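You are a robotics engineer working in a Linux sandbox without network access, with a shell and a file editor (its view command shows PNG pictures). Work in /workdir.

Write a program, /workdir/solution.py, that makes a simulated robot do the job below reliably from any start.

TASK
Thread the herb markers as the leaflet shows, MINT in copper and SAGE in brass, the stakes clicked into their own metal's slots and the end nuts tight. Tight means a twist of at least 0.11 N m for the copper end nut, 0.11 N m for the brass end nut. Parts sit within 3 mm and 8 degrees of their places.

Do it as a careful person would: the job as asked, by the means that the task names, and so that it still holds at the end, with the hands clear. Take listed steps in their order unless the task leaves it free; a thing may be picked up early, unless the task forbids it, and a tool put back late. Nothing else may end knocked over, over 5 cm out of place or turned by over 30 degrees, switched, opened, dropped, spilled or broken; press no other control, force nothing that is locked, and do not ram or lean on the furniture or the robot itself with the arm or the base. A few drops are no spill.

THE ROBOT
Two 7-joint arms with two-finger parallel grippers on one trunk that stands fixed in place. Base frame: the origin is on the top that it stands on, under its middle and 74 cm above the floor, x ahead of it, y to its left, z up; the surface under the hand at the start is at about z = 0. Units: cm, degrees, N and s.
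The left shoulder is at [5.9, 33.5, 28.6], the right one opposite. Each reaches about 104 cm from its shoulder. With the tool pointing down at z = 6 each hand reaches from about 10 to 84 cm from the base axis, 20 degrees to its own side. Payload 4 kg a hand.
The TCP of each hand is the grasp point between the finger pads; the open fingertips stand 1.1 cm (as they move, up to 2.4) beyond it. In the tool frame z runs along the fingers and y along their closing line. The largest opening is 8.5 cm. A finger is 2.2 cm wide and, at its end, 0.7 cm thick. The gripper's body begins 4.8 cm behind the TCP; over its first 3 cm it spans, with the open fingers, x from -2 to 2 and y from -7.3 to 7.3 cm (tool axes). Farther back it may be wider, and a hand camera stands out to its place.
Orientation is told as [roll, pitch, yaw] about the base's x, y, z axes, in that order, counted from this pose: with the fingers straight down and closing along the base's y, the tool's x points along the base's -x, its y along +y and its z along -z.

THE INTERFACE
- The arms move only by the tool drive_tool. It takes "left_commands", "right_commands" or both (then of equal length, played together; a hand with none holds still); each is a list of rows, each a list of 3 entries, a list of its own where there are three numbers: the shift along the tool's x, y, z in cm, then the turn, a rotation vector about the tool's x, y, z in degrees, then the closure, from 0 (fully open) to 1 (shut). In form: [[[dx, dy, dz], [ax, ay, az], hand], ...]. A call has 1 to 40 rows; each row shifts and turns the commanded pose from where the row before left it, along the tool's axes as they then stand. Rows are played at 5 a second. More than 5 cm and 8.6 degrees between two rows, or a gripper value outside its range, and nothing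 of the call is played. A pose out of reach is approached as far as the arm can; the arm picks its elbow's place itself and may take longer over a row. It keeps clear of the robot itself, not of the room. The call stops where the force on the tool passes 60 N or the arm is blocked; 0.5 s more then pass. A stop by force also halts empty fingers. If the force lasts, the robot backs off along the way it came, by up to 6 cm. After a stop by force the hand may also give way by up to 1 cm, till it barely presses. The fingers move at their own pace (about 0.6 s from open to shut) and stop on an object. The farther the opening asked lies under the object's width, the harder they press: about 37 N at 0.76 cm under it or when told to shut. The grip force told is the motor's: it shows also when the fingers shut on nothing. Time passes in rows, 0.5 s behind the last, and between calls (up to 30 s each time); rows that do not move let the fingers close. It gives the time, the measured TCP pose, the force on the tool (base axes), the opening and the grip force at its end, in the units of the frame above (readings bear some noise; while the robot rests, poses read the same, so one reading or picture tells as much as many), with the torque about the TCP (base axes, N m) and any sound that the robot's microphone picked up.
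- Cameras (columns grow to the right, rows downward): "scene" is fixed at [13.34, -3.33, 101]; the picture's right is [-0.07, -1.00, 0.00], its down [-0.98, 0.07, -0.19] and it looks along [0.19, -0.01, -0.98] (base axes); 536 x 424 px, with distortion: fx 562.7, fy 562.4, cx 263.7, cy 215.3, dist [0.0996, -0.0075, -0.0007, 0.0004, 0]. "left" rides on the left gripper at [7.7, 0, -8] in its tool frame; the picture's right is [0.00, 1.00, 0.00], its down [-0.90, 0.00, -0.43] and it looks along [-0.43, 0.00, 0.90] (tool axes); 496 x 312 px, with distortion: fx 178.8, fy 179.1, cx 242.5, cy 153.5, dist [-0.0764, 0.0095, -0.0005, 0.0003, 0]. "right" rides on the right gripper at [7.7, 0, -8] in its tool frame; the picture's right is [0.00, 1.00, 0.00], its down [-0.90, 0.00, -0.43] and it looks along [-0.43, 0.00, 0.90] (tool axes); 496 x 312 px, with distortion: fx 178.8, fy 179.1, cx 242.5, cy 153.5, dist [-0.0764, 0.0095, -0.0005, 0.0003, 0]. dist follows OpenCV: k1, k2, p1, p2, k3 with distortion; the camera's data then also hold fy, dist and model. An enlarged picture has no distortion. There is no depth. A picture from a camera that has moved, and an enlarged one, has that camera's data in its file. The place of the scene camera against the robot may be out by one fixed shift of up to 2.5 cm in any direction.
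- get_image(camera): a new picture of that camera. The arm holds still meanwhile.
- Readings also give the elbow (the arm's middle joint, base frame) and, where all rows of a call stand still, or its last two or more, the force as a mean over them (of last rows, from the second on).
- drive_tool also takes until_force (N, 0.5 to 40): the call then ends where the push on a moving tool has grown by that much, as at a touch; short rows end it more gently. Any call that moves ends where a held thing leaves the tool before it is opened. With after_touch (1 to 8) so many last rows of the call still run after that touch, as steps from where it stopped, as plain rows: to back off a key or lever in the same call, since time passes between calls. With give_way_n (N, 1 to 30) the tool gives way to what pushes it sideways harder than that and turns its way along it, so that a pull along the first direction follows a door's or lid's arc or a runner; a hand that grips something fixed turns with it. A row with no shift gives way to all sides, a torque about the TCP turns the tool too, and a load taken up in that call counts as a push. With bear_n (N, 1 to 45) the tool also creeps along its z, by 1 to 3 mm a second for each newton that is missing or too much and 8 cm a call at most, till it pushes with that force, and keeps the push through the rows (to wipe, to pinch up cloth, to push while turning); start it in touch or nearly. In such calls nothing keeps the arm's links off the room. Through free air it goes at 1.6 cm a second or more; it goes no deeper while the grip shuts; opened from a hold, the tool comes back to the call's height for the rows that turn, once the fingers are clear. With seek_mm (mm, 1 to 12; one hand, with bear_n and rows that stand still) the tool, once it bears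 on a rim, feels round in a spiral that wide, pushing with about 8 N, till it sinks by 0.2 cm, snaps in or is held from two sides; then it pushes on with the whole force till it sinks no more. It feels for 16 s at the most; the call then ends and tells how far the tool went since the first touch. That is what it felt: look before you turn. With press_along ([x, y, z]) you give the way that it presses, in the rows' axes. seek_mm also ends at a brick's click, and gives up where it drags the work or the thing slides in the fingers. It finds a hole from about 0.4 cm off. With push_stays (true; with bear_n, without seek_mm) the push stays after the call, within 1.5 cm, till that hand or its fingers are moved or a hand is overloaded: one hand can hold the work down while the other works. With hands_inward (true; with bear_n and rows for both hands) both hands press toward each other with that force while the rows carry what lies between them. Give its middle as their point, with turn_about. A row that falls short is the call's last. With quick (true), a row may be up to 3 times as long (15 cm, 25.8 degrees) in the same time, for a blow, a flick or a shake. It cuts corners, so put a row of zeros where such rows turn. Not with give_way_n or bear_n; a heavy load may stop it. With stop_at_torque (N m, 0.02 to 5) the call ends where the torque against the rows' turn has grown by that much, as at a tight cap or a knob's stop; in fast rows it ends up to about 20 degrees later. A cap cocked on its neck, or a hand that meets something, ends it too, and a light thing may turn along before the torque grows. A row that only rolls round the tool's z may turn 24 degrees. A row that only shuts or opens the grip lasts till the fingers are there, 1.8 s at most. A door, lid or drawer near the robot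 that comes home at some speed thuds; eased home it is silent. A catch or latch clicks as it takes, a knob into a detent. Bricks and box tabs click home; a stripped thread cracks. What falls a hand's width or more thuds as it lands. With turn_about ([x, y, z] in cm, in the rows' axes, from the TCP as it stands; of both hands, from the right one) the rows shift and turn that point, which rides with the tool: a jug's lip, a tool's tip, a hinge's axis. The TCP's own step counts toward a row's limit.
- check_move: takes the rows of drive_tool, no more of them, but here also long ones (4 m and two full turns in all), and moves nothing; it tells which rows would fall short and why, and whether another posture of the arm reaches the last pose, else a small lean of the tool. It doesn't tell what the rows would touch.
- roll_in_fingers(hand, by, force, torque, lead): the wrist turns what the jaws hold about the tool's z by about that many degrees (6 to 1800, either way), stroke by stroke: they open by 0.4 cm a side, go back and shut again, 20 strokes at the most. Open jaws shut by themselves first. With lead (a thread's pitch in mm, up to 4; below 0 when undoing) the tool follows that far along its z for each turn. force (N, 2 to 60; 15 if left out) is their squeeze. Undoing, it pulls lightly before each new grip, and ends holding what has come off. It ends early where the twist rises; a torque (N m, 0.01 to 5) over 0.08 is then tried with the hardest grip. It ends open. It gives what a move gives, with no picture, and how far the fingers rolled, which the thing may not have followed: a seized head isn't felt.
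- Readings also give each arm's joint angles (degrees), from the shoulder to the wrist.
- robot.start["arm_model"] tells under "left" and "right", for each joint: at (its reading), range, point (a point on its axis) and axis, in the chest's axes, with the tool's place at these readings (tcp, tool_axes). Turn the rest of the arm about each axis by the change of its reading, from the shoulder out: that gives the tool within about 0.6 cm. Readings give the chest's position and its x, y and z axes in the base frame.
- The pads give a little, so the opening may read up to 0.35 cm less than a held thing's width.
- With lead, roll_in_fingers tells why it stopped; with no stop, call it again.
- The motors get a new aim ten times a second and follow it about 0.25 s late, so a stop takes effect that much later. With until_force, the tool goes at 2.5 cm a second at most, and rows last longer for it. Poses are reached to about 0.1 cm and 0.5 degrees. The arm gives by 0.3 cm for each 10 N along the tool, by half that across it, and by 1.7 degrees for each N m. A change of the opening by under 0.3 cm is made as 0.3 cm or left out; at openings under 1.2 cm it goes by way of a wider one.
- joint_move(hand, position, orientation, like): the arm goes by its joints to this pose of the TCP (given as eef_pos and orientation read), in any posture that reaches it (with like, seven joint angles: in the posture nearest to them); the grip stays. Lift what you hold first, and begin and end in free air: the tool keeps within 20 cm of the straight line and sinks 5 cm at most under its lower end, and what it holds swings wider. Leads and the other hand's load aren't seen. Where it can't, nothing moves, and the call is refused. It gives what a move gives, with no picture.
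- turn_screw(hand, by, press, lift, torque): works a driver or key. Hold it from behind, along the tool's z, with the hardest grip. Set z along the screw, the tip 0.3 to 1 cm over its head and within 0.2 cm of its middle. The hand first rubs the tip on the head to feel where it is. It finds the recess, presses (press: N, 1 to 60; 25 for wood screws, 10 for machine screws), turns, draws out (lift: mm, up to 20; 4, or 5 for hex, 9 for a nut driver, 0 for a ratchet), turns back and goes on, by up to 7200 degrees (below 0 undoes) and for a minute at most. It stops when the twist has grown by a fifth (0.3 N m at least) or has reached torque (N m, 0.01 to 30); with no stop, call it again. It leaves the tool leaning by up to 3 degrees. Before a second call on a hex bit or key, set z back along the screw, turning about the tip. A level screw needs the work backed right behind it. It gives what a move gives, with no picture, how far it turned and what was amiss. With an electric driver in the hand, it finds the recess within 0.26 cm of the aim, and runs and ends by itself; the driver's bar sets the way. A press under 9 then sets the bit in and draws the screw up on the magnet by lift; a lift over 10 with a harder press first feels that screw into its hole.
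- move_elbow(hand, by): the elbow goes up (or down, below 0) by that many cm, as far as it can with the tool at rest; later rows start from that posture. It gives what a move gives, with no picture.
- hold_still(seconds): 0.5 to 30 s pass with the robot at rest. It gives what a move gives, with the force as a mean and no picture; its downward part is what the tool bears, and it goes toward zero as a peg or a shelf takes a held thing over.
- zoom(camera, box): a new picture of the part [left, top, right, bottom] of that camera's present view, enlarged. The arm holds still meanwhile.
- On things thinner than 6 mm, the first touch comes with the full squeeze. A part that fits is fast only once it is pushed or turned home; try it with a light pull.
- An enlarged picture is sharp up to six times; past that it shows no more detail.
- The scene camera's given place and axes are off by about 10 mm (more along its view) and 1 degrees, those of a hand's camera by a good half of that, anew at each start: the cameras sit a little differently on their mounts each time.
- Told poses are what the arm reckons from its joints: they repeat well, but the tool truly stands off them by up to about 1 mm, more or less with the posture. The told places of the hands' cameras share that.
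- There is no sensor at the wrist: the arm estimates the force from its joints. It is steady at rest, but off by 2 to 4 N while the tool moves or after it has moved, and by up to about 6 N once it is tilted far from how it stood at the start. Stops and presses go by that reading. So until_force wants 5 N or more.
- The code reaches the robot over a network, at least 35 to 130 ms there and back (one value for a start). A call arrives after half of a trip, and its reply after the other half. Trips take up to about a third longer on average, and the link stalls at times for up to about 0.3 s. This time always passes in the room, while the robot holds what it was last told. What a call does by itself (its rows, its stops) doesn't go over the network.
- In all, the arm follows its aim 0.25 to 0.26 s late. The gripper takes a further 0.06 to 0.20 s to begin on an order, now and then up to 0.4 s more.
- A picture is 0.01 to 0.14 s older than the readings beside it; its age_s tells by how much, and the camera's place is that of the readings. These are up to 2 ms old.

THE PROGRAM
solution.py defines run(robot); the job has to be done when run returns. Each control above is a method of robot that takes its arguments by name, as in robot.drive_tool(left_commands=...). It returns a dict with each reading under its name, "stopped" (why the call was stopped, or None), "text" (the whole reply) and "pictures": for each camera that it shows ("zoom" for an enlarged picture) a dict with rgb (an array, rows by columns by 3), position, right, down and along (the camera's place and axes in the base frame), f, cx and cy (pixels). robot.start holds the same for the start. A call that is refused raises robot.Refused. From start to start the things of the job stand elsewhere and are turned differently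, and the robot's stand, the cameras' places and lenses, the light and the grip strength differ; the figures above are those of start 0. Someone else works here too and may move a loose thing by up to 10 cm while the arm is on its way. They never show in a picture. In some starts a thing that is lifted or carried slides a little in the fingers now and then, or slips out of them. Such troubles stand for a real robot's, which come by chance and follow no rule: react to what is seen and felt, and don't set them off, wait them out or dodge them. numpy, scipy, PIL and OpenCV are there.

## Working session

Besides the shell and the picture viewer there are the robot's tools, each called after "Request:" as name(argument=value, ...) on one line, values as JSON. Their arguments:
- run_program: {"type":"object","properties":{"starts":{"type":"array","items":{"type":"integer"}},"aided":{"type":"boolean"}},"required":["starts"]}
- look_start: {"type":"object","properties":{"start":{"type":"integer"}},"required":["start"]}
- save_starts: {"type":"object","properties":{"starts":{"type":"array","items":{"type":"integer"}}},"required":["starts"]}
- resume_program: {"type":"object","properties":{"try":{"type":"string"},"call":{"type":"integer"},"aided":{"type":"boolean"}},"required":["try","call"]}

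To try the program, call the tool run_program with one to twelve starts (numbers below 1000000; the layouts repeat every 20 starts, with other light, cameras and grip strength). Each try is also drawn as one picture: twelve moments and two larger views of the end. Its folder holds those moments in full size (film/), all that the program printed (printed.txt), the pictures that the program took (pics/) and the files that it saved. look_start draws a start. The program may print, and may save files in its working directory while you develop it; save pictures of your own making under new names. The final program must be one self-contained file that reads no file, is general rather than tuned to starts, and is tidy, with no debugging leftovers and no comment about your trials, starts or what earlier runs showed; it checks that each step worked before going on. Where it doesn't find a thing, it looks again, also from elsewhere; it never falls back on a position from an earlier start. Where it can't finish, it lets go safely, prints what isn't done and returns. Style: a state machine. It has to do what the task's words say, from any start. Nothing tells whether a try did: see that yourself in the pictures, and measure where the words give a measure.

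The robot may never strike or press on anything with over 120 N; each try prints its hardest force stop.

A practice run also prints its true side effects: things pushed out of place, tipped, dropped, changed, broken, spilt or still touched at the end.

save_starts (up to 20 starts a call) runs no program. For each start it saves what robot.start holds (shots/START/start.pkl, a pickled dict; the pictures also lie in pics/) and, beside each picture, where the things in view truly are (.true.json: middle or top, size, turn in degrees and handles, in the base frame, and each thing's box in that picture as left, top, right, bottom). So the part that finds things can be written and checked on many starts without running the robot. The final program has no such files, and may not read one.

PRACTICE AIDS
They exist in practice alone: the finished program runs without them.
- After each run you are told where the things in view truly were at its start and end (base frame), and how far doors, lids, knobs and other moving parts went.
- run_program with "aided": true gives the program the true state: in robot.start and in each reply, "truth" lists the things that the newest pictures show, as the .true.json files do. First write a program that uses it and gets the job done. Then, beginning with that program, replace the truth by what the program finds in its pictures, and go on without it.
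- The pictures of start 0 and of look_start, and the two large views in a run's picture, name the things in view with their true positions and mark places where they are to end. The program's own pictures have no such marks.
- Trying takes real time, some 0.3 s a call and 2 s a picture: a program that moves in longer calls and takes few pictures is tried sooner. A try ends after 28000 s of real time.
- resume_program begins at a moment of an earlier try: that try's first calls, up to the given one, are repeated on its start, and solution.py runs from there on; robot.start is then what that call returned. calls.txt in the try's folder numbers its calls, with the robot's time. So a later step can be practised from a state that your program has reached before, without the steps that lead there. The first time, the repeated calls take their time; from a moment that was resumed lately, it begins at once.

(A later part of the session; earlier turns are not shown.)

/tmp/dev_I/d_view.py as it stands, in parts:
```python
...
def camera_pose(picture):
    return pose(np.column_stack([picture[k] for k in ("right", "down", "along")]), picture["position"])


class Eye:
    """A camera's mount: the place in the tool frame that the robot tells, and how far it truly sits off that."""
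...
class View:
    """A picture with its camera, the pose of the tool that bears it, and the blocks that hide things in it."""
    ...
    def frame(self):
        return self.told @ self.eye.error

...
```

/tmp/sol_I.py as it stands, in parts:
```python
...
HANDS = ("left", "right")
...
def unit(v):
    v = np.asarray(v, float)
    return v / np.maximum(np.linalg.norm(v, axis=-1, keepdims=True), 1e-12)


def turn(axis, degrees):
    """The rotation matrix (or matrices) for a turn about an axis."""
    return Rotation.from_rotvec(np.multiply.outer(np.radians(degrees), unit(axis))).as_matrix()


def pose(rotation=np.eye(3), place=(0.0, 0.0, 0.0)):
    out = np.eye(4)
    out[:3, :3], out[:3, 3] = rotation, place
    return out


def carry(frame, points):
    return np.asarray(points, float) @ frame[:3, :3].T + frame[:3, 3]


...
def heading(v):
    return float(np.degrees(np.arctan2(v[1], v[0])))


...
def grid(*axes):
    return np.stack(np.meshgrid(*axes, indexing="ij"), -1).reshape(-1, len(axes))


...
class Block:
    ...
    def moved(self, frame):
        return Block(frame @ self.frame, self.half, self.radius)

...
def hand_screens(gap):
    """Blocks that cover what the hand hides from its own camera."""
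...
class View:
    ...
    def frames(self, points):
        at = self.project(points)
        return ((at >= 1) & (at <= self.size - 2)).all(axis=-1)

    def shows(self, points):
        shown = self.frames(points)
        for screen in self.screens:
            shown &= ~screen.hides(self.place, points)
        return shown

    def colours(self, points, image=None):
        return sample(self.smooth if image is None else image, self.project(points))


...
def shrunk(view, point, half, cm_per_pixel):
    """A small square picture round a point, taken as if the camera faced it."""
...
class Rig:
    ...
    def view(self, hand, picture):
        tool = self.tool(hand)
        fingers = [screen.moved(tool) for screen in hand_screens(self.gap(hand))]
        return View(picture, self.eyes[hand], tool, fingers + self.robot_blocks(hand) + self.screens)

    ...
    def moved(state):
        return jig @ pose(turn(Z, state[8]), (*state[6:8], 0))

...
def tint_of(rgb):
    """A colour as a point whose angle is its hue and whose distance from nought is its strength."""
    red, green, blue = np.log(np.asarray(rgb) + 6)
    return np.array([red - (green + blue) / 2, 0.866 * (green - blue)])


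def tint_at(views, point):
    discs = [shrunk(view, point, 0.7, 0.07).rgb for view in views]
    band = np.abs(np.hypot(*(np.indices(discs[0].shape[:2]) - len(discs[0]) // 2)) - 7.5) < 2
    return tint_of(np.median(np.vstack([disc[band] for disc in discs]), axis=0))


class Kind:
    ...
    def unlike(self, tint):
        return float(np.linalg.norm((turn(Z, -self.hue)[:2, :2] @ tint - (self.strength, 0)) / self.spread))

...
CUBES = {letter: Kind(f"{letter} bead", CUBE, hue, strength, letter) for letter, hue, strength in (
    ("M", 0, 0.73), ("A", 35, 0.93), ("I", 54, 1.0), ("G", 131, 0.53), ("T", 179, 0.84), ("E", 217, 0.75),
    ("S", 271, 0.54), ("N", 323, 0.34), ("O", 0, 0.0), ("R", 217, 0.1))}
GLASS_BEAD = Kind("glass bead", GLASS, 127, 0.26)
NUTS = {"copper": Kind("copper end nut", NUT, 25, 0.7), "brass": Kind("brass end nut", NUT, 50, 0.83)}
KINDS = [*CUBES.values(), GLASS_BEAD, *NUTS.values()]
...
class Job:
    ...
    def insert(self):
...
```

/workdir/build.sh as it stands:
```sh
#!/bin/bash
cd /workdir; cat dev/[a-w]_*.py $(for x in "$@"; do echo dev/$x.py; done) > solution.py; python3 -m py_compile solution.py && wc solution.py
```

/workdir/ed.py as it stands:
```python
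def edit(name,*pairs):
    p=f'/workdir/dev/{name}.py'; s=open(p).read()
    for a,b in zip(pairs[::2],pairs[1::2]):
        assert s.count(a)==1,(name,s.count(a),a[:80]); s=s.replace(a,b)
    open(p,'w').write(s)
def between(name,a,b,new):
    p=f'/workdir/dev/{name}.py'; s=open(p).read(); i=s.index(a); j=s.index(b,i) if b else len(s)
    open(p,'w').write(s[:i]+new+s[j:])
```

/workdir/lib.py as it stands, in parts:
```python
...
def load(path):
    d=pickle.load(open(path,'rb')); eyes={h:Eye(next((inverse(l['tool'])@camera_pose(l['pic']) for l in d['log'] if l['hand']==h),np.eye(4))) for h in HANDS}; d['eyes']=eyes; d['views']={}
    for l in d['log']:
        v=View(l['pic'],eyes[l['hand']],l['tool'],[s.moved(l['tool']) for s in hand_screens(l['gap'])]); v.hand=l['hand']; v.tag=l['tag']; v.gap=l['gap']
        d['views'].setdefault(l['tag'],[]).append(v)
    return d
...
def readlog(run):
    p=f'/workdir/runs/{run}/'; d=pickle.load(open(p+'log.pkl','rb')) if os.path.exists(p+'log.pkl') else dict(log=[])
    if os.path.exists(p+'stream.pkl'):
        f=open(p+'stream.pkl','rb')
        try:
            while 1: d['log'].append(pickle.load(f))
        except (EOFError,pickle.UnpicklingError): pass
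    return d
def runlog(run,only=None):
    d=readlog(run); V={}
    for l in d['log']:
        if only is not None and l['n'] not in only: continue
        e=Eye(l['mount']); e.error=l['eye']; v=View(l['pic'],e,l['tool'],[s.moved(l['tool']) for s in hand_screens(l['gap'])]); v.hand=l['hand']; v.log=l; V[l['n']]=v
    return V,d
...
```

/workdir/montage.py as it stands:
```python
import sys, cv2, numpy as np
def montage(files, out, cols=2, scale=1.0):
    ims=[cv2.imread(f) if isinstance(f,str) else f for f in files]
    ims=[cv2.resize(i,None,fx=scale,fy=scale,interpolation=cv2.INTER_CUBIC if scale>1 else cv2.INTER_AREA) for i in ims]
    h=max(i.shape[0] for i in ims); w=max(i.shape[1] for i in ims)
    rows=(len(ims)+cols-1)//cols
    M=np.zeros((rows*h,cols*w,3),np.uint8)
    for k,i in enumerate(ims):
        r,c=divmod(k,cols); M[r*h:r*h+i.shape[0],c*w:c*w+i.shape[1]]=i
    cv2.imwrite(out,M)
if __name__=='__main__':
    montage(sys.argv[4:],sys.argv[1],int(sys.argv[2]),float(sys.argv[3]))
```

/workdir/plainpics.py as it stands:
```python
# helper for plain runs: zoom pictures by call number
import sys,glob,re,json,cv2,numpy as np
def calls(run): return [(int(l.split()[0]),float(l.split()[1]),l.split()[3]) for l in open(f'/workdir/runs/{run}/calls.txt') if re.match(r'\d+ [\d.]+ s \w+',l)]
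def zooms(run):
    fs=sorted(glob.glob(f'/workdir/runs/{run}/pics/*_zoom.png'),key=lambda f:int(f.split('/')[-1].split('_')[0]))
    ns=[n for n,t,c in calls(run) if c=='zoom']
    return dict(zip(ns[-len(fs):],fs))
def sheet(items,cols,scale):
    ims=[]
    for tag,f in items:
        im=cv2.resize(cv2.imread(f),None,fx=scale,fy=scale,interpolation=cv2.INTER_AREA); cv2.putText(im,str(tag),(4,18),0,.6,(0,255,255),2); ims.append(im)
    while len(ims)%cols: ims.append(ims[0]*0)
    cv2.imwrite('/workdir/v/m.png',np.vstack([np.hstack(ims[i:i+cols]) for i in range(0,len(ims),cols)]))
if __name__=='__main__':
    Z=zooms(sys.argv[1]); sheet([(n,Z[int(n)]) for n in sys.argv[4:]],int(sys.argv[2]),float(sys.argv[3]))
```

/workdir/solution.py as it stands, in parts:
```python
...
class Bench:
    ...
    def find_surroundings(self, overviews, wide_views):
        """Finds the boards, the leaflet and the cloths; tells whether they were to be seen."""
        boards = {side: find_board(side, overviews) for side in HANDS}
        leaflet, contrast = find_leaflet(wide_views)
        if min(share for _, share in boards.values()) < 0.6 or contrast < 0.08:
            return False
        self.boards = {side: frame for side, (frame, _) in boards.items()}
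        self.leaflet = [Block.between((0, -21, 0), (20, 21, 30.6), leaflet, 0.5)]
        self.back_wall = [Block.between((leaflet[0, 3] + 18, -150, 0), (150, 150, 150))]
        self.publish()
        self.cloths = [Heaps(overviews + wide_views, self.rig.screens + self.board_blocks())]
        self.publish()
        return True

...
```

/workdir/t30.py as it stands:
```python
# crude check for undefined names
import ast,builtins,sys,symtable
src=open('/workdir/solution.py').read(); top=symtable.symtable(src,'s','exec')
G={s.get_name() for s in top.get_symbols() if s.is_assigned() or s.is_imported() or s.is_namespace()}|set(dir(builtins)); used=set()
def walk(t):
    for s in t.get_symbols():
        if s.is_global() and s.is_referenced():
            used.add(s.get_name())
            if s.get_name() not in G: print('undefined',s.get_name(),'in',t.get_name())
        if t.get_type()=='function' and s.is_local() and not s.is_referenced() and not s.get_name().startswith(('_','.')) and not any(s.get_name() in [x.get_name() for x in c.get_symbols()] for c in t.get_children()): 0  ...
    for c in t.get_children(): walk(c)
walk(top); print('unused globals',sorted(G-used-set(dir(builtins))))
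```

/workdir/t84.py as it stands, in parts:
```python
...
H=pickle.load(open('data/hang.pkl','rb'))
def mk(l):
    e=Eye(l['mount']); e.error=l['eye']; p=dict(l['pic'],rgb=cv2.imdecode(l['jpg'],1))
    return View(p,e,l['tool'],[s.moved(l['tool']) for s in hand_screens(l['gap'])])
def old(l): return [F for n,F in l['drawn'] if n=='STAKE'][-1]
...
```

View /workdir/v/end053.png

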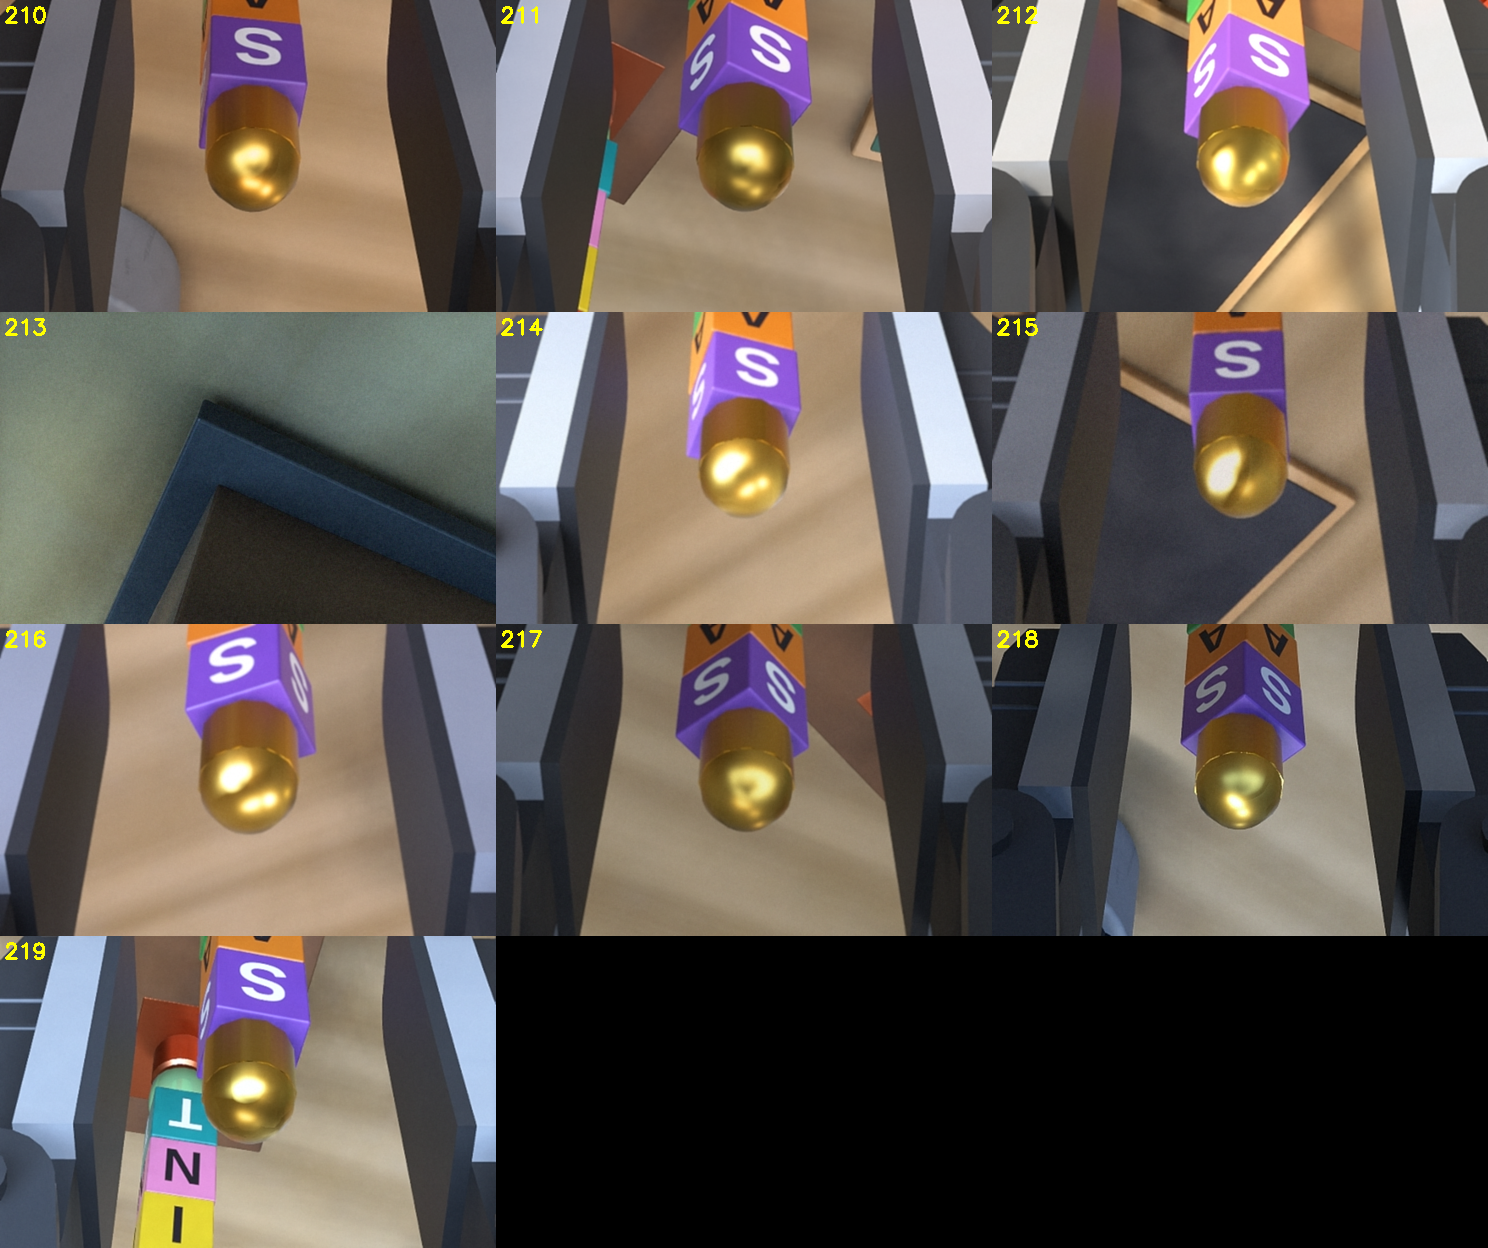

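View /workdir/runs/053_start213/film.png

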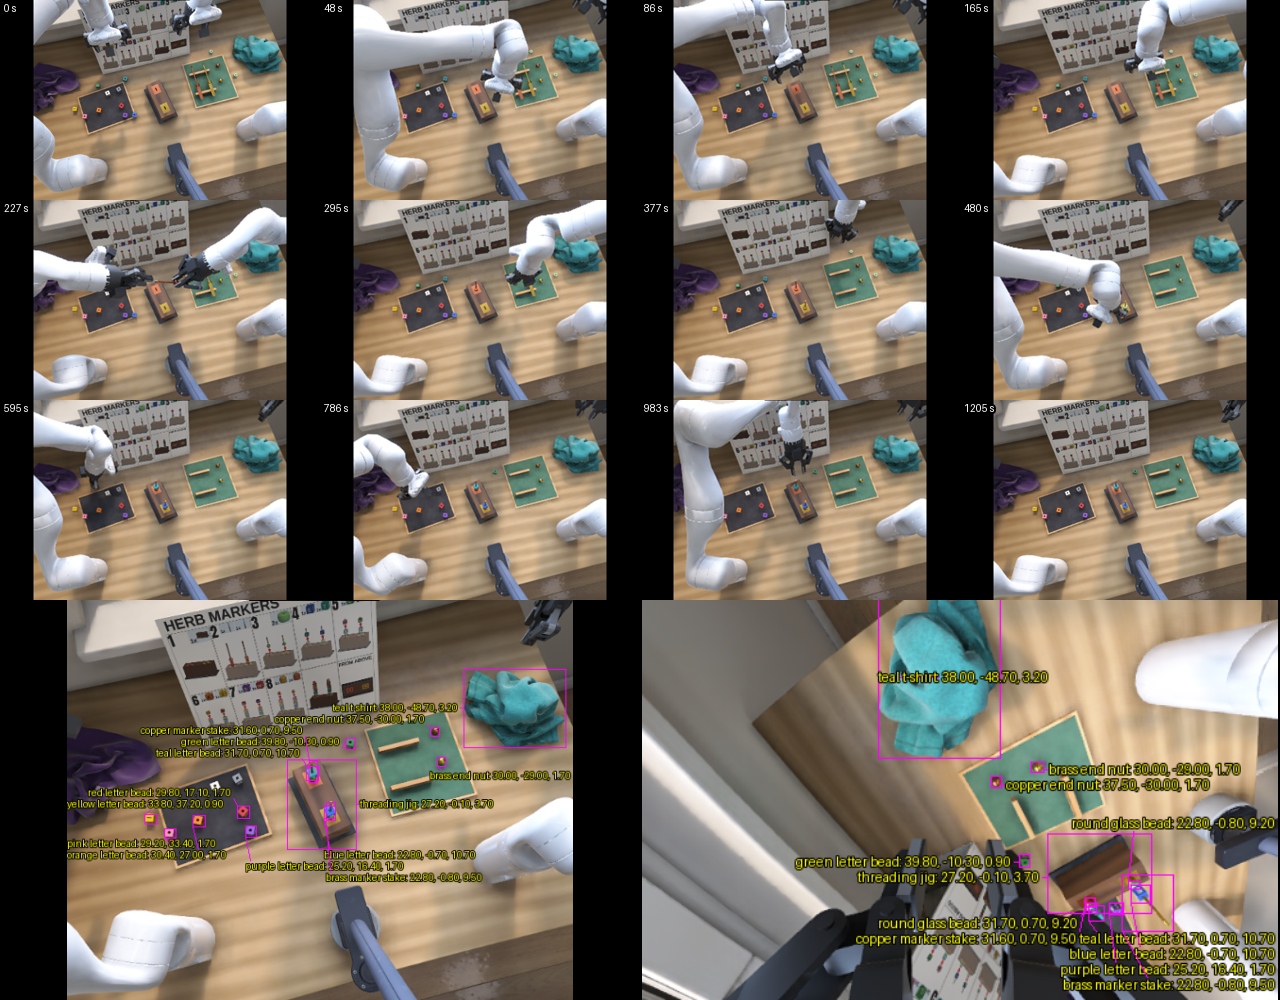

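```bash
cd /workdir; python3 - <<'E'
from plainpics import *
import json
Z=zooms('053_start213'); print(len(Z))
P=np.array([39.8,-10.3,.9]); out=[]
for n,f in Z.items():
    if n<253: continue
    j=json.load(open(f[:-4]+'.json'))
    if n==253: print(j)
    d=P-np.array(j['position']); z=d@np.array(j['along']); u=j['cx']+j['f']*(d@np.array(j['right']))/z; v=j['cy']+j['f']*(d@np.array(j['down']))/z
    if z>0 and 0<u<496 and 0<v<312 or n in(253,257,266,268,271,275): out.append((n,f)); print(n,round(z),round(u),round(v),round(j['f']),end=' | ')
sheet(out[:20],4,.75)
E
```

```text
175
{'position': [48.58, 24.44, 17.36], 'right': [-0.1613, -0.9869, -0.0027], 'down': [-0.9241, 0.1501, 0.3515], 'along': [-0.3464, 0.0592, -0.9362], 'f': 1061.2, 'cx': 217.9, 'cy': 176.5, 'age_s': 0.025}
253 16 2532 -10 1061 | 257 11 3578 21 1056 | 266 4 -195 -10835 1022 | 268 4 3070 -10745 1020 | 271 -10 -216 3148 1065 | 275 -15 -96 1713 1056 | 288 21 258 158 1025 | 290 21 208 159 1019 | 292 43 241 173 297 | 294 42 270 150 298 | 305 44 173 241 310 | 308 20 245 147 1021 | 310 20 205 146 1019 | 312 20 253 155 1025 | 314 20 213 160 1018 | 316 20 253 140 1021 | 318 20 216 139 1019 | 326 45 327 239 298 | 328 47 252 295 298 | 335 41 61 151 312 | 338 20 241 150 1024 | 340 20 204 149 1017 | 342 20 251 138 1022 | 344 20 214 139 1022 | 352 20 263 149 1025 | 354 20 224 151 1019 | 360 20 255 160 1025 | 362 20 213 161 1019 | 369 42 438 157 298 | 371 20 261 149 1022 | 373 20 223 143 1024 | 376 47 98 305 310 | 379 20 240 155 1025 | 381 20 202 157 1019 | 383 20 241 139 1025 | 385 20 210 134 1019 | 387 20 263 140 1021 | 389 20 230 140 1019 | 397 20 265 159 1021 | 399 20 223 160 1024 | 425 47 417 277 295 | 433 20 247 159 1020 | 435 20 206 159 1018 | 438 45 12 248 312 | 454 20 240 134 1022 | 456 20 205 140 1017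 | 
```

View /workdir/v/m.png

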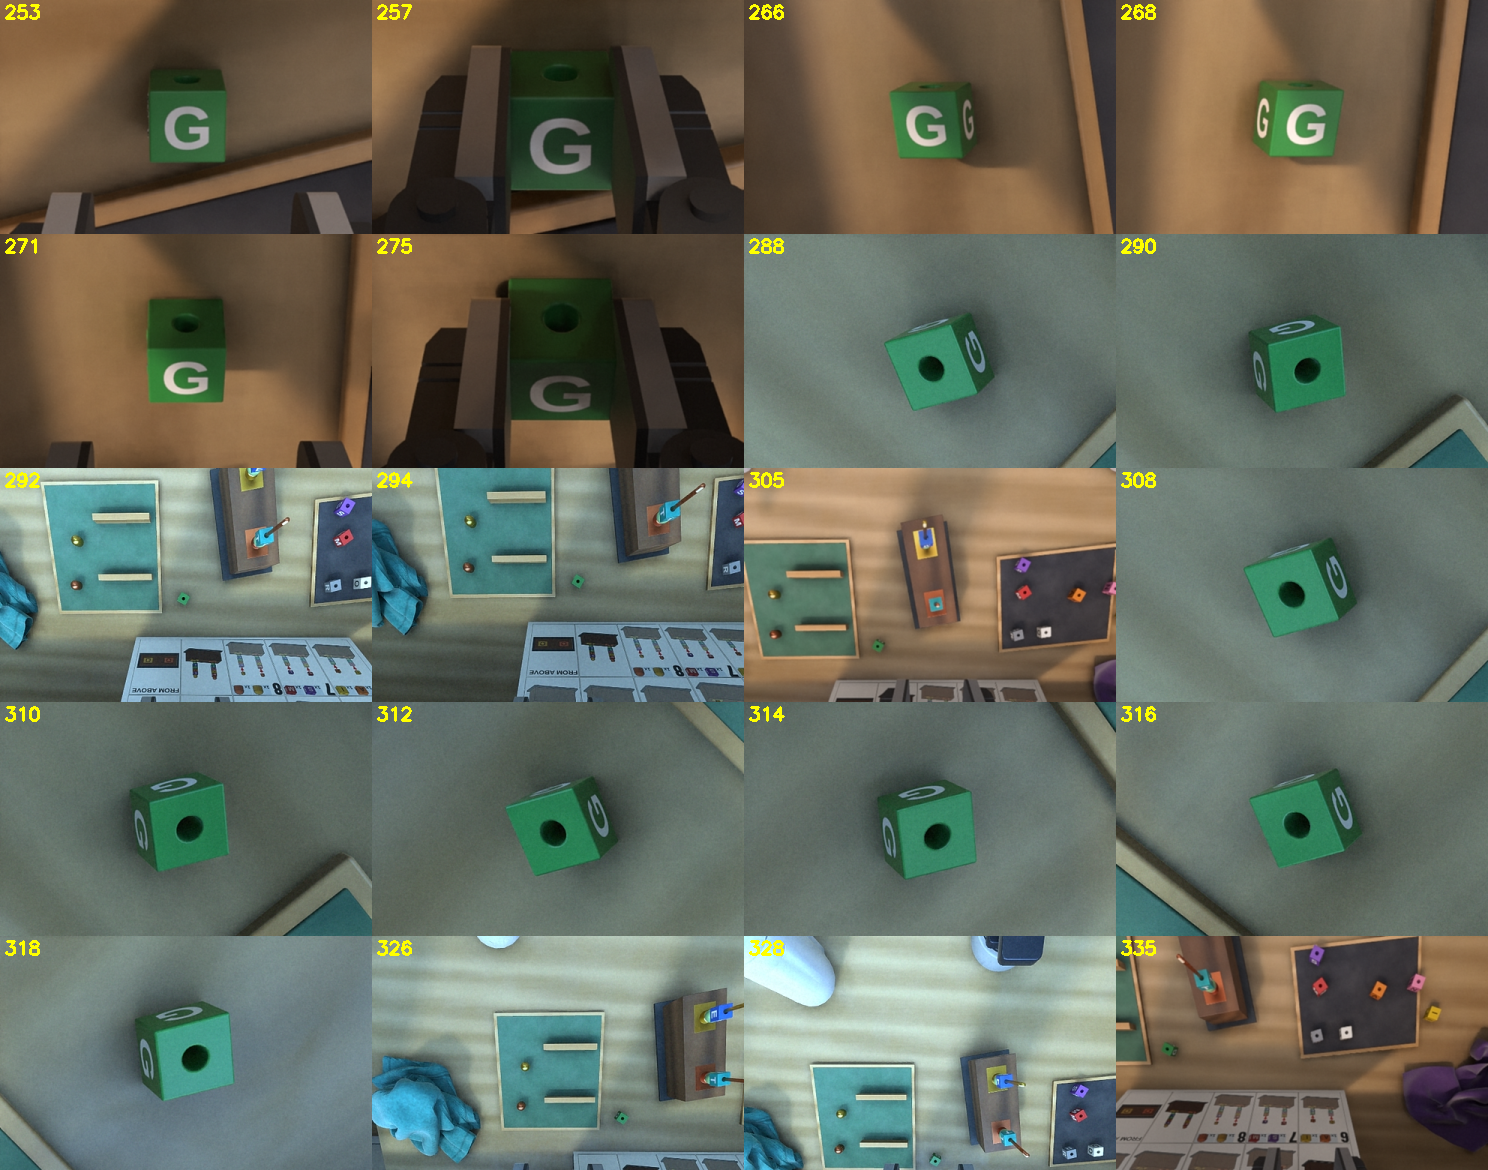

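```bash
cd /workdir; cat dev/d_view.py dev/i_survey.py dev/h_calib.py; cat > t125.py <<'E'
from lib import *
import json, plainpics
Zs=plainpics.zooms('053_start213')
def pv(n,run='053_start213'):
    f=plainpics.zooms(run)[n]; j=json.load(open(f[:-4]+'.json')); j['rgb']=cv2.imread(f)[...,::-1].copy()
    T=camera_pose(j); return View(j,Eye(np.eye(4)),T,[])
if __name__=='__main__':
  for a,b in((288,290),(308,310),(316,318)):
    vs=[pv(a),pv(b)]
    rays=[(v.place,unit(v.frame[:3,:3]@np.r_[(np.array(c)-v.centre)/v.focal,1])) for v,c in zip(vs,([258,165],[235,170]))] if 0 else None
    t=tint_at(vs,np.array([39.8,-10.3,.9])); print(a,t,heading(np.r_[t,0]),np.linalg.norm(t),[(k.name,round(k.unlike(t),1)) for k in sorted(KINDS,key=lambda k:k.unlike(t))[:5]],'table',tint_of(np.median(vs[0].rgb.reshape(-1,3),axis=0)))
E
python3 t125.py
```

```text
# ---------------------------------------------------------------- pictures

def camera_pose(picture):
    return pose(np.column_stack([picture[k] for k in ("right", "down", "along")]), picture["position"])


class Eye:
    """A camera's mount: the place in the tool frame that the robot tells, and how far it truly sits off that."""

    def __init__(self, mount=np.eye(4)):
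        self.mount, self.error = mount, np.eye(4)


class View:
    """A picture with its camera, the pose of the tool that bears it, and the blocks that hide things in it."""

    def __init__(self, picture, eye, tool, screens=()):
        self.rgb = np.asarray(picture["rgb"], np.float32)
        self.smooth = cv2.GaussianBlur(self.rgb, (0, 0), 0.8)
        self.size = np.array(self.rgb.shape[1::-1])
        self.focal = np.array([picture["f"], picture.get("fy", picture["f"])], float)
        self.centre = np.array([picture["cx"], picture["cy"]], float)
        self.lens = np.array(picture.get("dist", np.zeros(5)), float)
        self.eye, self.tool, self.told, self.screens = eye, tool, tool @ eye.mount, list(screens)

    @property
    def frame(self):
        return self.told @ self.eye.error

    @property
    def place(self):
        return self.frame[:3, 3]

    def pixels(self, local):
        """Where points given in the camera's own axes fall in the picture."""
        flat = local[..., :2] / np.maximum(local[..., 2:], 1e-3)
        if self.lens.any():
            k1, k2, p1, p2, k3 = self.lens
            x, y = flat[..., 0], flat[..., 1]
            r2 = x * x + y * y
            flat = flat * (1 + r2 * (k1 + r2 * (k2 + r2 * k3)))[..., None] + np.stack(
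                [2 * p1 * x * y + p2 * (r2 + 2 * x * x), p1 * (r2 + 2 * y * y) + 2 * p2 * x * y], axis=-1)
        return flat * self.focal + self.centre

    def project(self, points):
        return self.pixels(carry(inverse(self.frame), points))

    def scale(self, point):
        """Pixels to a cm at a point."""
        return self.focal[0] / max(carry(inverse(self.frame), point)[2], 1.0)

    def frames(self, points):
        at = self.project(points)
        return ((at >= 1) & (at <= self.size - 2)).all(axis=-1)

    def shows(self, points):
        shown = self.frames(points)
        for screen in self.screens:
            shown &= ~screen.hides(self.place, points)
        return shown

    def colours(self, points, image=None):
        return sample(self.smooth if image is None else image, self.project(points))


def sample(image, at):
    """The image's values at an array of pixel places."""
    rows = np.clip(at, -1e4, 1e4).astype(np.float32).reshape(-1, at.shape[-2], 2)
    values = cv2.remap(image, rows, None, cv2.INTER_LINEAR, borderMode=cv2.BORDER_REPLICATE)
    return values.reshape(at.shape[:-1] + image.shape[2:])


def from_above(view, low, high, height, cm_per_pixel):
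    """The same picture as the camera would have taken it looking straight down on a patch of a level plane."""
    xs, ys = np.arange(high[0], low[0], -cm_per_pixel), np.arange(high[1], low[1], -cm_per_pixel)
    plane = grid(xs, ys, [height]).reshape(len(xs), len(ys), 3)
    blur = 0.45 * cm_per_pixel * view.scale(plane.mean(axis=(0, 1)))
    source = cv2.GaussianBlur(view.rgb, (0, 0), blur) if blur > 0.5 else view.rgb
    x, y, z = view.place
    picture = {"rgb": view.colours(plane, source), "f": (z - height) / cm_per_pixel,
               "cx": (high[1] - y) / cm_per_pixel, "cy": (high[0] - x) / cm_per_pixel}
    out = View(picture, Eye(), pose(np.column_stack([-Y, -X, -Z]), view.place))
    out.plane, out.seen = plane, view.shows(plane)
    return out


def shrunk(view, point, half, cm_per_pixel):
    """A small square picture round a point, taken as if the camera faced it."""
    count = int(half / cm_per_pixel)
    far = np.linalg.norm(point - view.place)
    axes = swing(view.frame[:3, 2], point - view.place) @ view.frame[:3, :3]
    steps = np.arange(-count, count + 1) * cm_per_pixel
    plane = (point + grid(steps, steps) @ axes[:, 1::-1].T).reshape(len(steps), len(steps), 3)
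    blur = 0.45 * cm_per_pixel * view.scale(point)
    source = cv2.GaussianBlur(view.rgb, (0, 0), blur) if blur > 0.5 else view.rgb
    picture = {"rgb": view.colours(plane, source), "f": far / cm_per_pixel, "cx": count, "cy": count}
    out = View(picture, Eye(), pose(axes, view.place), view.screens)
    out.seen = view.frames(plane)
    return out


# ---------------------------------------------------------------- surveying the table

LOW, HIGH = np.array([4.0, -62.0]), np.array([62.0, 56.0])
BOARD_TOP, RIM = 0.8, 0.55
BOARD_HALVES = {"left": (9.0, 11.0), "right": (11.0, 10.0)}


def find_level(shape, views, low, high, height, yaws):
    """The level pose of a flat outline that fits best in any of the views, and how well it fits."""
    found = []
    for view in views:
        guess = search_plane(shape, [view], low, high, height, turn(Z, yaws), 0.17)[0]
        frame, share = fit(shape, guess, [view], (1, 1, 1.2, 0.01, 0.01, 3), (0.3, 0.2, 0.2))
        found.append((pose(frame[:3, :3], (*frame[:2, 3], height)),
                      share * view.shows(carry(frame, shape.edges[:, :3])).mean()))
    return max(found, key=lambda pair: pair[1])


def find_board(side, views):
    half_x, half_y = BOARD_HALVES[side]
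    shape = Shape([rectangle(half_x - inset, half_y - inset, step=0.8) for inset in (0, RIM)])
    low, high = ((5, -5), (60, 55)) if side == "left" else ((5, -55), (60, 5))
    return find_level(shape, views, low, high, BOARD_TOP, np.arange(-12, 12.1, 1))


def find_leaflet(views):
    """The leaflet's frame: the middle of its foot, with z up its sloping face. It is whiter than what borders it."""
    foot, up = np.linspace(-20.3, 20.3, 16), np.linspace(1, 9, 6)
    inside = np.vstack([grid([0], foot, [0.5]), grid([0], (-20.6, 20.6), up)])
    outside = np.vstack([grid([-0.35], foot, [-0.6]), grid([0], (-21.7, 21.7), up)])
    places = grid(np.arange(25, 66, 0.5), np.arange(-25, 25.1, 0.75), [0.0])
    best = (-np.inf, None)
    whiteness = [np.dstack([light.min(axis=2), 1.5 * (light[..., 2] - light[..., 0])])
                 for light in (np.log(view.smooth + 8) for view in views)]
    for yaw in np.arange(-8, 8.1, 2):
        rotation = turn(Z, yaw) @ turn(Y, 30)
        inner, outer = (places[:, None] + points @ rotation.T for points in (inside, outside))
        scores = sum((np.clip((view.colours(inner, white) - view.colours(outer, white)).min(axis=-1), -0.1, 0.25)
                      * view.shows(inner)).mean(axis=1) for view, white in zip(views, whiteness)) / len(views)
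        best = max(best, (scores.max(), pose(rotation, places[scores.argmax()])), key=lambda pair: pair[0])
    return best[::-1]


def chroma(rgb):
    return (rgb + 4) / (rgb + 4).sum(axis=-1, keepdims=True)


class Heaps:
    """Crumpled cloths: large patches unlike the table in colour, taken to rise from their edges."""

    CELL, SLOPE, TOP = 0.5, 1.2, 11.0

    def __init__(self, views, known):
        votes = 0
        self.corner = HIGH + 12
        for view in views:
            above = from_above(view, LOW - 12, self.corner, 0.0, self.CELL)
            free = above.seen & ~np.any([block.hides(view.place, above.plane) for block in known], axis=0)
            colour = chroma(above.rgb)
            odd = np.linalg.norm(colour - np.median(colour[free], axis=0), axis=-1) > 0.13
            votes = votes + free * np.where(odd, 1.0, -1.0)
        cloth = ndimage.binary_opening(ndimage.binary_closing(votes > 0, iterations=1), np.ones((7, 7)))
        cloth = ndimage.distance_transform_edt(ndimage.distance_transform_edt(~cloth) <= 4) > 4
        cloth[0, 0] = True
        self.outside = self.CELL * (ndimage.distance_transform_edt(~cloth) - ndimage.distance_transform_edt(cloth))

    def distance(self, points):
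        cells = np.clip(np.round((self.corner - points[..., :2]) / self.CELL), 0, np.array(self.outside.shape) - 1)
        outside = self.outside[tuple(np.moveaxis(cells.astype(int), -1, 0))]
        heights = points[..., 2]
        return np.maximum((self.SLOPE * outside + heights - 1.5) / np.hypot(self.SLOPE, 1), heights - self.TOP)


def beside(image, offset):
    """The image with each pixel replaced by the one that lies so many columns and rows from it."""
    return cv2.warpAffine(image, np.column_stack([np.eye(2), np.round(offset)]), image.shape[1::-1],
                          flags=cv2.WARP_INVERSE_MAP, borderMode=cv2.BORDER_REPLICATE)


def bead_contrast(rgb, cell):
    """How far each place in a picture from above is unlike all round it, and closed in by an edge on all sides."""
    light = np.log(cv2.GaussianBlur(rgb, (0, 0), 0.1 / cell) + 10)
    mean = light.mean(axis=2, keepdims=True)
    features = np.concatenate([2.0 * (light - mean), 0.8 * mean], axis=2)
    inner, slopes = cv2.GaussianBlur(features, (0, 0), 0.25 / cell), np.gradient(features, axis=(1, 0))
    ways, unlike, closed = turn(Z, np.arange(0, 360, 7.5))[:, :2, 0], np.inf, np.inf
    for way in ways:
        unlike = np.minimum(unlike, np.linalg.norm(inner - beside(inner, 2.1 / cell * way), axis=2))
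    for way in ways[::3]:
        edge = np.linalg.norm(np.tensordot(way, slopes, 1), axis=2)
        closed = np.minimum(closed, np.max([beside(edge, far / cell * way) for far in np.linspace(0.7, 1.3, 5)], 0))
    return cv2.GaussianBlur(unlike, (0, 0), 0.5 / cell) / 3 + cv2.GaussianBlur(closed, (0, 0), 0.3 / cell) * 0.4 / cell


def spots_in(view, low, high, height, cell=0.15):
    """Places, colours and contrasts of the bead-sized patches in an overview."""
    above = from_above(view, low, high, height, cell)
    contrast = bead_contrast(above.rgb, cell) * ndimage.binary_erosion(above.seen, iterations=int(1 / cell))
    peaks = (contrast == ndimage.maximum_filter(contrast, int(2.4 / cell))) & (contrast > 0.125)
    disc = grid(*[np.arange(-4, 5)] * 2)
    disc = disc[np.abs(np.hypot(*disc.T) - 3.5) < 1] * 0.15 / cell
    return [(above.plane[v, u], np.median(sample(above.rgb, (disc + (u, v))[None])[0], axis=0), contrast[v, u])
            for v, u in np.argwhere(peaks)]


# ---------------------------------------------------------------- calibrating a camera on the jig

JIG_CORNERS = grid((-8, 8), (-3.2, 3.2), [0.0])
JIG_MATCH = 0.6


def jig_near(guess, view):
    """The jig's pose within a few millimetres of a guess, and the share of its outline that fits."""
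    seeds = [guess @ pose(place=shift) for shift in grid((0, -0.35, 0.35), (0, -0.35, 0.35), [0])]
    return best_fit(JIG, seeds, [view], (0.3, 0.3, 0.001, 0.001, 0.001, 1), (0.25, 0.12, 0.06, 0.04))


def settle_eye(views, jig):
    """Finds where a hand's camera truly sits from views of the jig; gives the jig's pose, or None if they disagree."""
    seen = []
    for view in views:
        yaws = heading(jig[:3, 0]) + np.arange(-3, 3.1, 1.5)
        seeds = [search_plane(JIG, [view], jig[:2, 3] - 11, jig[:2, 3] + 11, height, turn(Z, yaws), 0.12)[0]
                 for height in JIG_TOP + np.linspace(-2.1, 2.1, 7)]
        frame, share = best_fit(JIG, seeds, [view], (1, 1, 1, 2, 2, 3), (0.3, 0.2, 0.1, 0.05))
        if share > 0.72:
            seen.append((view.told, inverse(view.frame) @ frame))

    def moved(state):
        return jig @ pose(turn(Z, state[8]), (*state[6:8], 0))

    def misses(state):
        offs = np.array([inverse(moved(state)) @ told @ nudge(state[:6]) @ local for told, local in seen])
        turns = Rotation.from_matrix(offs[:, :3, :3]).as_rotvec(degrees=True) - (*state[9:], 0)
        return np.concatenate([offs[:, :3, 3].ravel() / 0.06, turns.ravel() / 0.3, state[9:] / 0.3])

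    if len(seen) < 4:
        return None
    found = optimize.least_squares(misses, np.zeros(11), loss="soft_l1", f_scale=2.0)
    if np.sqrt(np.mean(found.fun ** 2)) > 1.6:
        return None
    views[0].eye.error = nudge(found.x[:6])
    return moved(found.x)


def yellowness(colours):
    """Where a metal's colours lie between red (0) and yellow (1)."""
    red, green, blue = colours[colours.max(axis=1) <= max(250, np.percentile(colours.max(axis=1), 20))].T
    return float(np.median((green - blue) / np.maximum(red - blue, 5)))


def copper_first(jig, views):
    """The jig's frame with x toward the copper plate."""
    plate = grid(SLOT_OFFSET + np.linspace(-1.6, 1.6, 6), (-1.3, -1.1, 1.1, 1.3), [0.0])
    return min((jig, jig @ pose(turn(Z, 180))),
               key=lambda frame: yellowness(np.vstack([view.colours(carry(frame, plate)) for view in views])))
288 [-0.7   0.34] 153.96250915527344 0.77523315 [('T bead', 3.0), ('G bead', 3.3), ('glass bead', 3.7), ('E bead', 6.6), ('M bead', 6.7)] table [-0.1   0.06]
308 [-0.7   0.34] 154.21536254882812 0.77830905 [('T bead', 3.0), ('G bead', 3.3), ('glass bead', 3.7), ('E bead', 6.6), ('M bead', 6.7)] table [-0.1   0.06]
316 [-0.73  0.26] 160.64268493652344 0.77167755 [('T bead', 2.2), ('glass bead', 3.9), ('G bead', 4.0), ('E bead', 6.1), ('M bead', 6.5)] table [-0.08  0.08]
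```

```bash
cd /workdir; nproc; ls runs/*/log.pkl | wc -l; ls runs/*/log.pkl | cut -d/ -f2 | cut -d_ -f1 | uniq -c | tr '\n' ' '; cat > t126.py <<'E'
from lib import *
import sys,multiprocessing as mp
NAMES={'teal':'T','pink':'N','yellow':'I','red':'M','blue':'E','green':'G','orange':'A','purple':'S','white':'O','grey':'R'}
def white(view,leaf):
    P=carry(leaf,grid([-10],np.linspace(-20,20,60),np.linspace(-15,14,45))); ok=view.shows(P)
    if ok.sum()<60: return None
    c=view.colours(P[ok][None])[0]; c=c[c.min(axis=1)>=np.percentile(c.min(axis=1),50)]; return np.median(c,axis=0),ok.sum()
def one(run):
    try:
        V,d=runlog(run); leaf=d['fixed']['leaflet']
    except Exception as e: return None
    W={h:[] for h in HANDS}; parts=[]; T={h:[] for h in HANDS}
    for n,v in V.items():
        tag=v.log['tag']
        if 'survey' in tag:
            w=white(v,leaf)
            if w: W[v.hand].append((*w,bool(v.lens.any())))
        if 'find_part' in tag:
            for name,F in v.log.get('drawn',[]):
                t=tint_at([v],F[:3,3]); ts=[q for q in v.log.get('truth') or [] if 'centre' in q and np.linalg.norm(np.array(q['centre'])-F[:3,3])<.6]
                if ts: parts.append((v.hand,ts[0]['name'],t,np.median(np.vstack([shrunk(v,F[:3,3],.7,.07).rgb.reshape(-1,3)]),axis=0)))
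    return run,W,parts
if __name__=='__main__':
    runs=[p.split('/')[1] for p in sorted(glob.glob('runs/0[2-5]*/log.pkl'))]
    seen={}; [seen.__setitem__(r.split('start')[1],r) for r in runs if int(r[:3])<50]
    with mp.Pool(4) as p: R=[r for r in p.map(one,list(seen.values())) if r]
    pickle.dump(R,open('data/cast.pkl','wb')); print(len(R),sum(len(r[2]) for r in R))
E
time timeout 280 python3 t126.py
```

```text
2
169
      1 004       1 005       1 006       8 007       2 008       2 009       2 010       1 011       1 012       1 013       1 014       1 015       1 016       3 017       1 018       2 019       9 020       9 021       9 022       9 023       9 024       1 025       1 026       1 027       8 028       9 029       9 035       9 036       9 037       9 038       9 039       9 040       1 041       1 042       1 043       2 046       6 050       6 051       4 052 
real	4m40.361s
user	0m0.672s
sys	0m0.121s
```

```bash
cd /workdir; pkill -f t126.py; python3 - <<'E'
import re
s=open('t126.py').read()
s=s[:s.index("if __name__")]+'''if __name__=='__main__':
    import time
    runs=[p.split('/')[1] for p in sorted(glob.glob('runs/0[2-4]*/log.pkl'))]
    seen={r.split('start')[1]:r for r in runs}; R=[]; t0=time.time()
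    for r in list(seen.values())[::-1]:
        R.append(one(r))
        if time.time()-t0>100: break
    R=[r for r in R if r]; pickle.dump(R,open('data/cast.pkl','wb')); print(len(R),sum(len(r[2]) for r in R))
'''
s=s.replace("V,d=runlog(run); leaf=d['fixed']['leaflet']","d=readlog(run); leaf=d['fixed']['leaflet']; V={l['n']:mk(l) for l in d['log'] if 'survey' in l['tag'] or 'find_part' in l['tag'] and l.get('drawn')}")
s=s.replace("def one(run)","def mk(l):\n    e=Eye(l['mount']); e.error=l['eye']; v=View(l['pic'],e,l['tool'],[s.moved(l['tool']) for s in hand_screens(l['gap'])]); v.hand=l['hand']; v.log=l; return v\ndef one(run)")
open('t126.py','w').write(s)
E
time timeout 200 python3 t126.py
```

```text
102 693
real	0m23.231s
user	0m11.076s
sys	0m9.516s
```

```bash
cd /workdir; cat > t127.py <<'E'
from lib import *
R=pickle.load(open('data/cast.pkl','rb'))
N={'teal':'T','pink':'N','yellow':'I','red':'M','blue':'E','green':'G','orange':'A','purple':'S','white':'O','grey':'R'}
def kind(n):
    w=n.split()[0]
    return CUBES[N[w]] if w in N and 'letter' in n else GLASS_BEAD if 'glass' in n else NUTS[w] if 'nut' in n else None
rows=[]; C=[]
for run,W,parts in R:
    cast={h:np.median([tint_of(w[0]) for w in W[h]],axis=0) for h in HANDS if W[h]}
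    sd={h:np.std([tint_of(w[0]) for w in W[h]],axis=0) for h in HANDS if W[h]}
    C+=[(*cast[h],*sd[h],len(W[h]),np.median([w[0].max() for w in W[h]])) for h in cast]
    for h,n,t,_ in parts:
        k=kind(n)
        if k and h in cast: rows.append((k,t,cast[h],run))
C=np.array(C); print('cast mean',C.mean(0),'sd',C.std(0),'range',C[:,:2].min(0),C[:,:2].max(0),len(C)); m=C[:,:2].mean(0)
for k in KINDS:
    r=[x for x in rows if x[0] is k]
    if len(r)<5: continue
    T=np.array([x[1] for x in r]); c=np.array([x[2] for x in r])-m; nom=turn(Z,k.hue)[:2,0]*k.strength
    g=((T-T.mean(0))*c).sum()/(c*c).sum(); u0=np.array([k.unlike(t) for t in T]); u1=np.array([k.unlike(t) for t in T-c])
    print(f'{k.name:15}',len(r),'off',T.mean(0)-nom,'sd',T.std(0),'->',(T-c).std(0),'gain %.2f'%g,'unlike mean %.2f max %.1f -> %.2f %.1f'%(u0.mean(),u0.max(),u1.mean(),u1.max()))
E
python3 t127.py; python3 - <<'E'
import sys; sys.path.insert(0,'/workdir')
from t125 import *
for n in (292,305,326,335):
    v=pv(n); L=pose(turn(Y,30),(49.5,1.3,0)); P=carry(L,grid([0],np.linspace(-20,20,60),np.linspace(.5,29,45))); ok=v.frames(P); c=v.colours(P[ok][None])[0]; c=c[c.min(axis=1)>=np.percentile(c.min(axis=1),50)]; print(n,ok.sum(),np.median(c,axis=0),tint_of(np.median(c,axis=0)))
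E
```

```text
cast mean [  0.     0.     0.01   0.     2.75 179.57] sd [ 0.05  0.03  0.01  0.    1.09 26.91] range [-0.12 -0.08] [0.22 0.11] 192
M bead          74 off [ 0.07 -0.03] sd [0.15 0.04] -> [0.15 0.03] gain 0.47 unlike mean 0.65 max 2.4 -> 0.66 2.2
A bead          44 off [-0.05 -0.06] sd [0.12 0.13] -> [0.12 0.13] gain 0.38 unlike mean 0.67 max 1.8 -> 0.68 1.7
I bead          34 off [-0.07 -0.08] sd [0.16 0.2 ] -> [0.16 0.2 ] gain 0.07 unlike mean 0.78 max 2.4 -> 0.75 2.4
G bead          62 off [-0.06  0.  ] sd [0.08 0.09] -> [0.07 0.08] gain 1.33 unlike mean 0.95 max 2.9 -> 0.73 1.8
T bead          58 off [-0.03 -0.03] sd [0.16 0.04] -> [0.16 0.03] gain 0.96 unlike mean 0.70 max 1.8 -> 0.59 1.7
E bead          56 off [-0.11 -0.06] sd [0.12 0.08] -> [0.12 0.08] gain 0.44 unlike mean 0.76 max 1.7 -> 0.72 1.4
S bead          48 off [-0.04 -0.07] sd [0.06 0.08] -> [0.04 0.08] gain 0.71 unlike mean 0.89 max 1.8 -> 0.69 1.4
N bead          53 off [ 0.01 -0.03] sd [0.09 0.04] -> [0.07 0.04] gain 0.92 unlike mean 0.86 max 2.1 -> 0.63 1.7
O bead          11 off [-0.02 -0.01] sd [0.04 0.02] -> [0.03 0.02] gain 0.86 unlike mean 0.62 max 1.2 -> 0.39 0.8
R bead          12 off [-0.01 -0.02] sd [0.04 0.03] -> [0.03 0.02] gain 0.74 unlike mean 0.51 max 1.1 -> 0.40 0.9
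glass bead      128 off [-0.02  0.01] sd [0.08 0.09] -> [0.06 0.09] gain 1.05 unlike mean 0.80 max 1.9 -> 0.67 1.8
copper end nut  50 off [0.16 0.06] sd [0.09 0.06] -> [0.08 0.06] gain 0.45 unlike mean 0.82 max 1.5 -> 0.89 1.7
brass end nut   63 off [0.17 0.13] sd [0.1  0.08] -> [0.09 0.07] gain 0.99 unlike mean 0.94 max 2.5 -> 0.95 2.5
292 1199 [140.76 177.9  200.82] [-0.28 -0.1 ]
305 120 [113.79 105.89 101.15] [0.09 0.04]
326 212 [120.44 151.69 170.01] [-0.28 -0.1 ]
335 1292 [134.17 126.77 121.83] [0.07 0.03]
```

```bash
cd /workdir; python3 - <<'E'
from ed import *
edit('d_view','''    """A camera's mount: the place in the tool frame that the robot tells, and how far it truly sits off that."""''',
'''    """A camera: the place in the tool frame that the robot tells, how far it truly sits off that, its colour gains."""''',
"self.mount, self.error = mount, np.eye(4)","self.mount, self.error, self.gains = mount, np.eye(4), np.ones(3, np.float32)",
'''np.asarray(picture["rgb"], np.float32)''','''np.asarray(picture["rgb"], np.float32) * eye.gains''')
edit('i_survey','''def chroma(rgb):''','''def balance_white(eye, views, leaflet):
    """Takes the colour cast out of a camera's pictures, those to come included, going by the leaflet's paper."""
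    views = [view for view in views if view.eye is eye]
    paper = carry(leaflet, grid([0], np.linspace(-20, 20, 60), np.linspace(0.5, 29, 45)))
    colours = np.vstack([view.colours(paper)[view.shows(paper)] for view in views])
    if len(colours) > 100:
        white = np.median(colours[colours.min(axis=1) >= np.median(colours.min(axis=1))], axis=0) + 1
        gains = white.max() / white
        eye.gains = eye.gains * gains
        for view in views:
            view.rgb, view.smooth = view.rgb * gains, view.smooth * gains


def chroma(rgb):''')
edit('k_bench','''            return False
        self.boards = {side''','''            return False
        for eye in self.rig.eyes.values():
            balance_white(eye, overviews + wide_views, leaflet)
        self.boards = {side''')
E
grep -n "255\|250" dev/[a-w]_*.py | cut -c1-150; cat > t128.py <<'E'
from lib import *
import time
runs=[p.split('/')[1] for p in sorted(glob.glob('runs/0[2-4]*/log.pkl'))]
seen={r.split('start')[1]:r for r in runs}; G=[]; t0=time.time()
for r in list(seen.values())[::-1]:
    d=readlog(r)
    if 'leaflet' not in d.get('fixed',{}): continue
    L=d['fixed']['leaflet']@pose(place=(-10,0,-15.3)); eyes={h:Eye(d['fixed']['mounts'][h]) for h in HANDS}
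    vs=[View(l['pic'],eyes[l['hand']],l['tool'],[s.moved(l['tool']) for s in hand_screens(l['gap'])]) for l in d['log'] if 'survey' in l['tag']]
    if len(vs)<6: continue
    for h in HANDS:
        balance_white(eyes[h],vs,L); g=eyes[h].gains.copy(); balance_white(eyes[h],vs,L); G.append([*g,*(eyes[h].gains/g)]); assert eyes[h].gains.dtype==np.float32 and vs[0].rgb.dtype==np.float32
G=np.array(G); print(len(G),'untouched',(G[:,:3]==1).all(1).sum(),'mean',G.mean(0),'max',G.max(0))
from t125 import pv
L=pose(turn(Y,30),(49.5,1.3,0)); v=pv(292); balance_white(v.eye,[v],L); print(v.eye.gains); vs=[pv(316),pv(318)]
for w in vs: w.rgb=w.rgb*v.eye.gains
t=tint_at(vs,np.array([39.8,-10.3,.9])); print(t,[(k.name,round(k.unlike(t),1)) for k in sorted(KINDS,key=lambda k:k.unlike(t))[:4]])
E
time python3 t128.py; ./build.sh; awk 'length>120' solution.py | wc -l; python3 t30.py
```

```text
dev/h_calib.py:45:    red, green, blue = colours[colours.max(axis=1) <= max(250, np.percentile(colours.max(axis=1), 20))].T
dev/j_parts.py:41:    canvas = np.float32(cv2.polylines(np.zeros((201, 201), np.uint8), lines, False, 255, 19))
dev/j_parts.py:260:    tinted.rgb = tinted.smooth = np.dstack([255 * np.clip((own - 0.04) / 0.12, 0, 1)] * 3)
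dev/j_parts.py:267:    return float((tinted.colours(points)[..., 0] * tinted.shows(points)).max(axis=1).mean() / 255)
192 untouched 0 mean [1.03 1.03 1.03 1.   1.   1.  ] max [1.15 1.17 1.33 1.   1.   1.  ]
[1.42 1.13 1.  ]
[-0.47  0.36] [('G bead', 1.2), ('glass bead', 2.2), ('T bead', 3.4), ('E bead', 5.8)]
  2623  16302 133727 solution.py
0
unused globals ['Step', '_', 'pattern', 'run']
real	0m14.553s
user	0m9.626s
sys	0m2.716s
```

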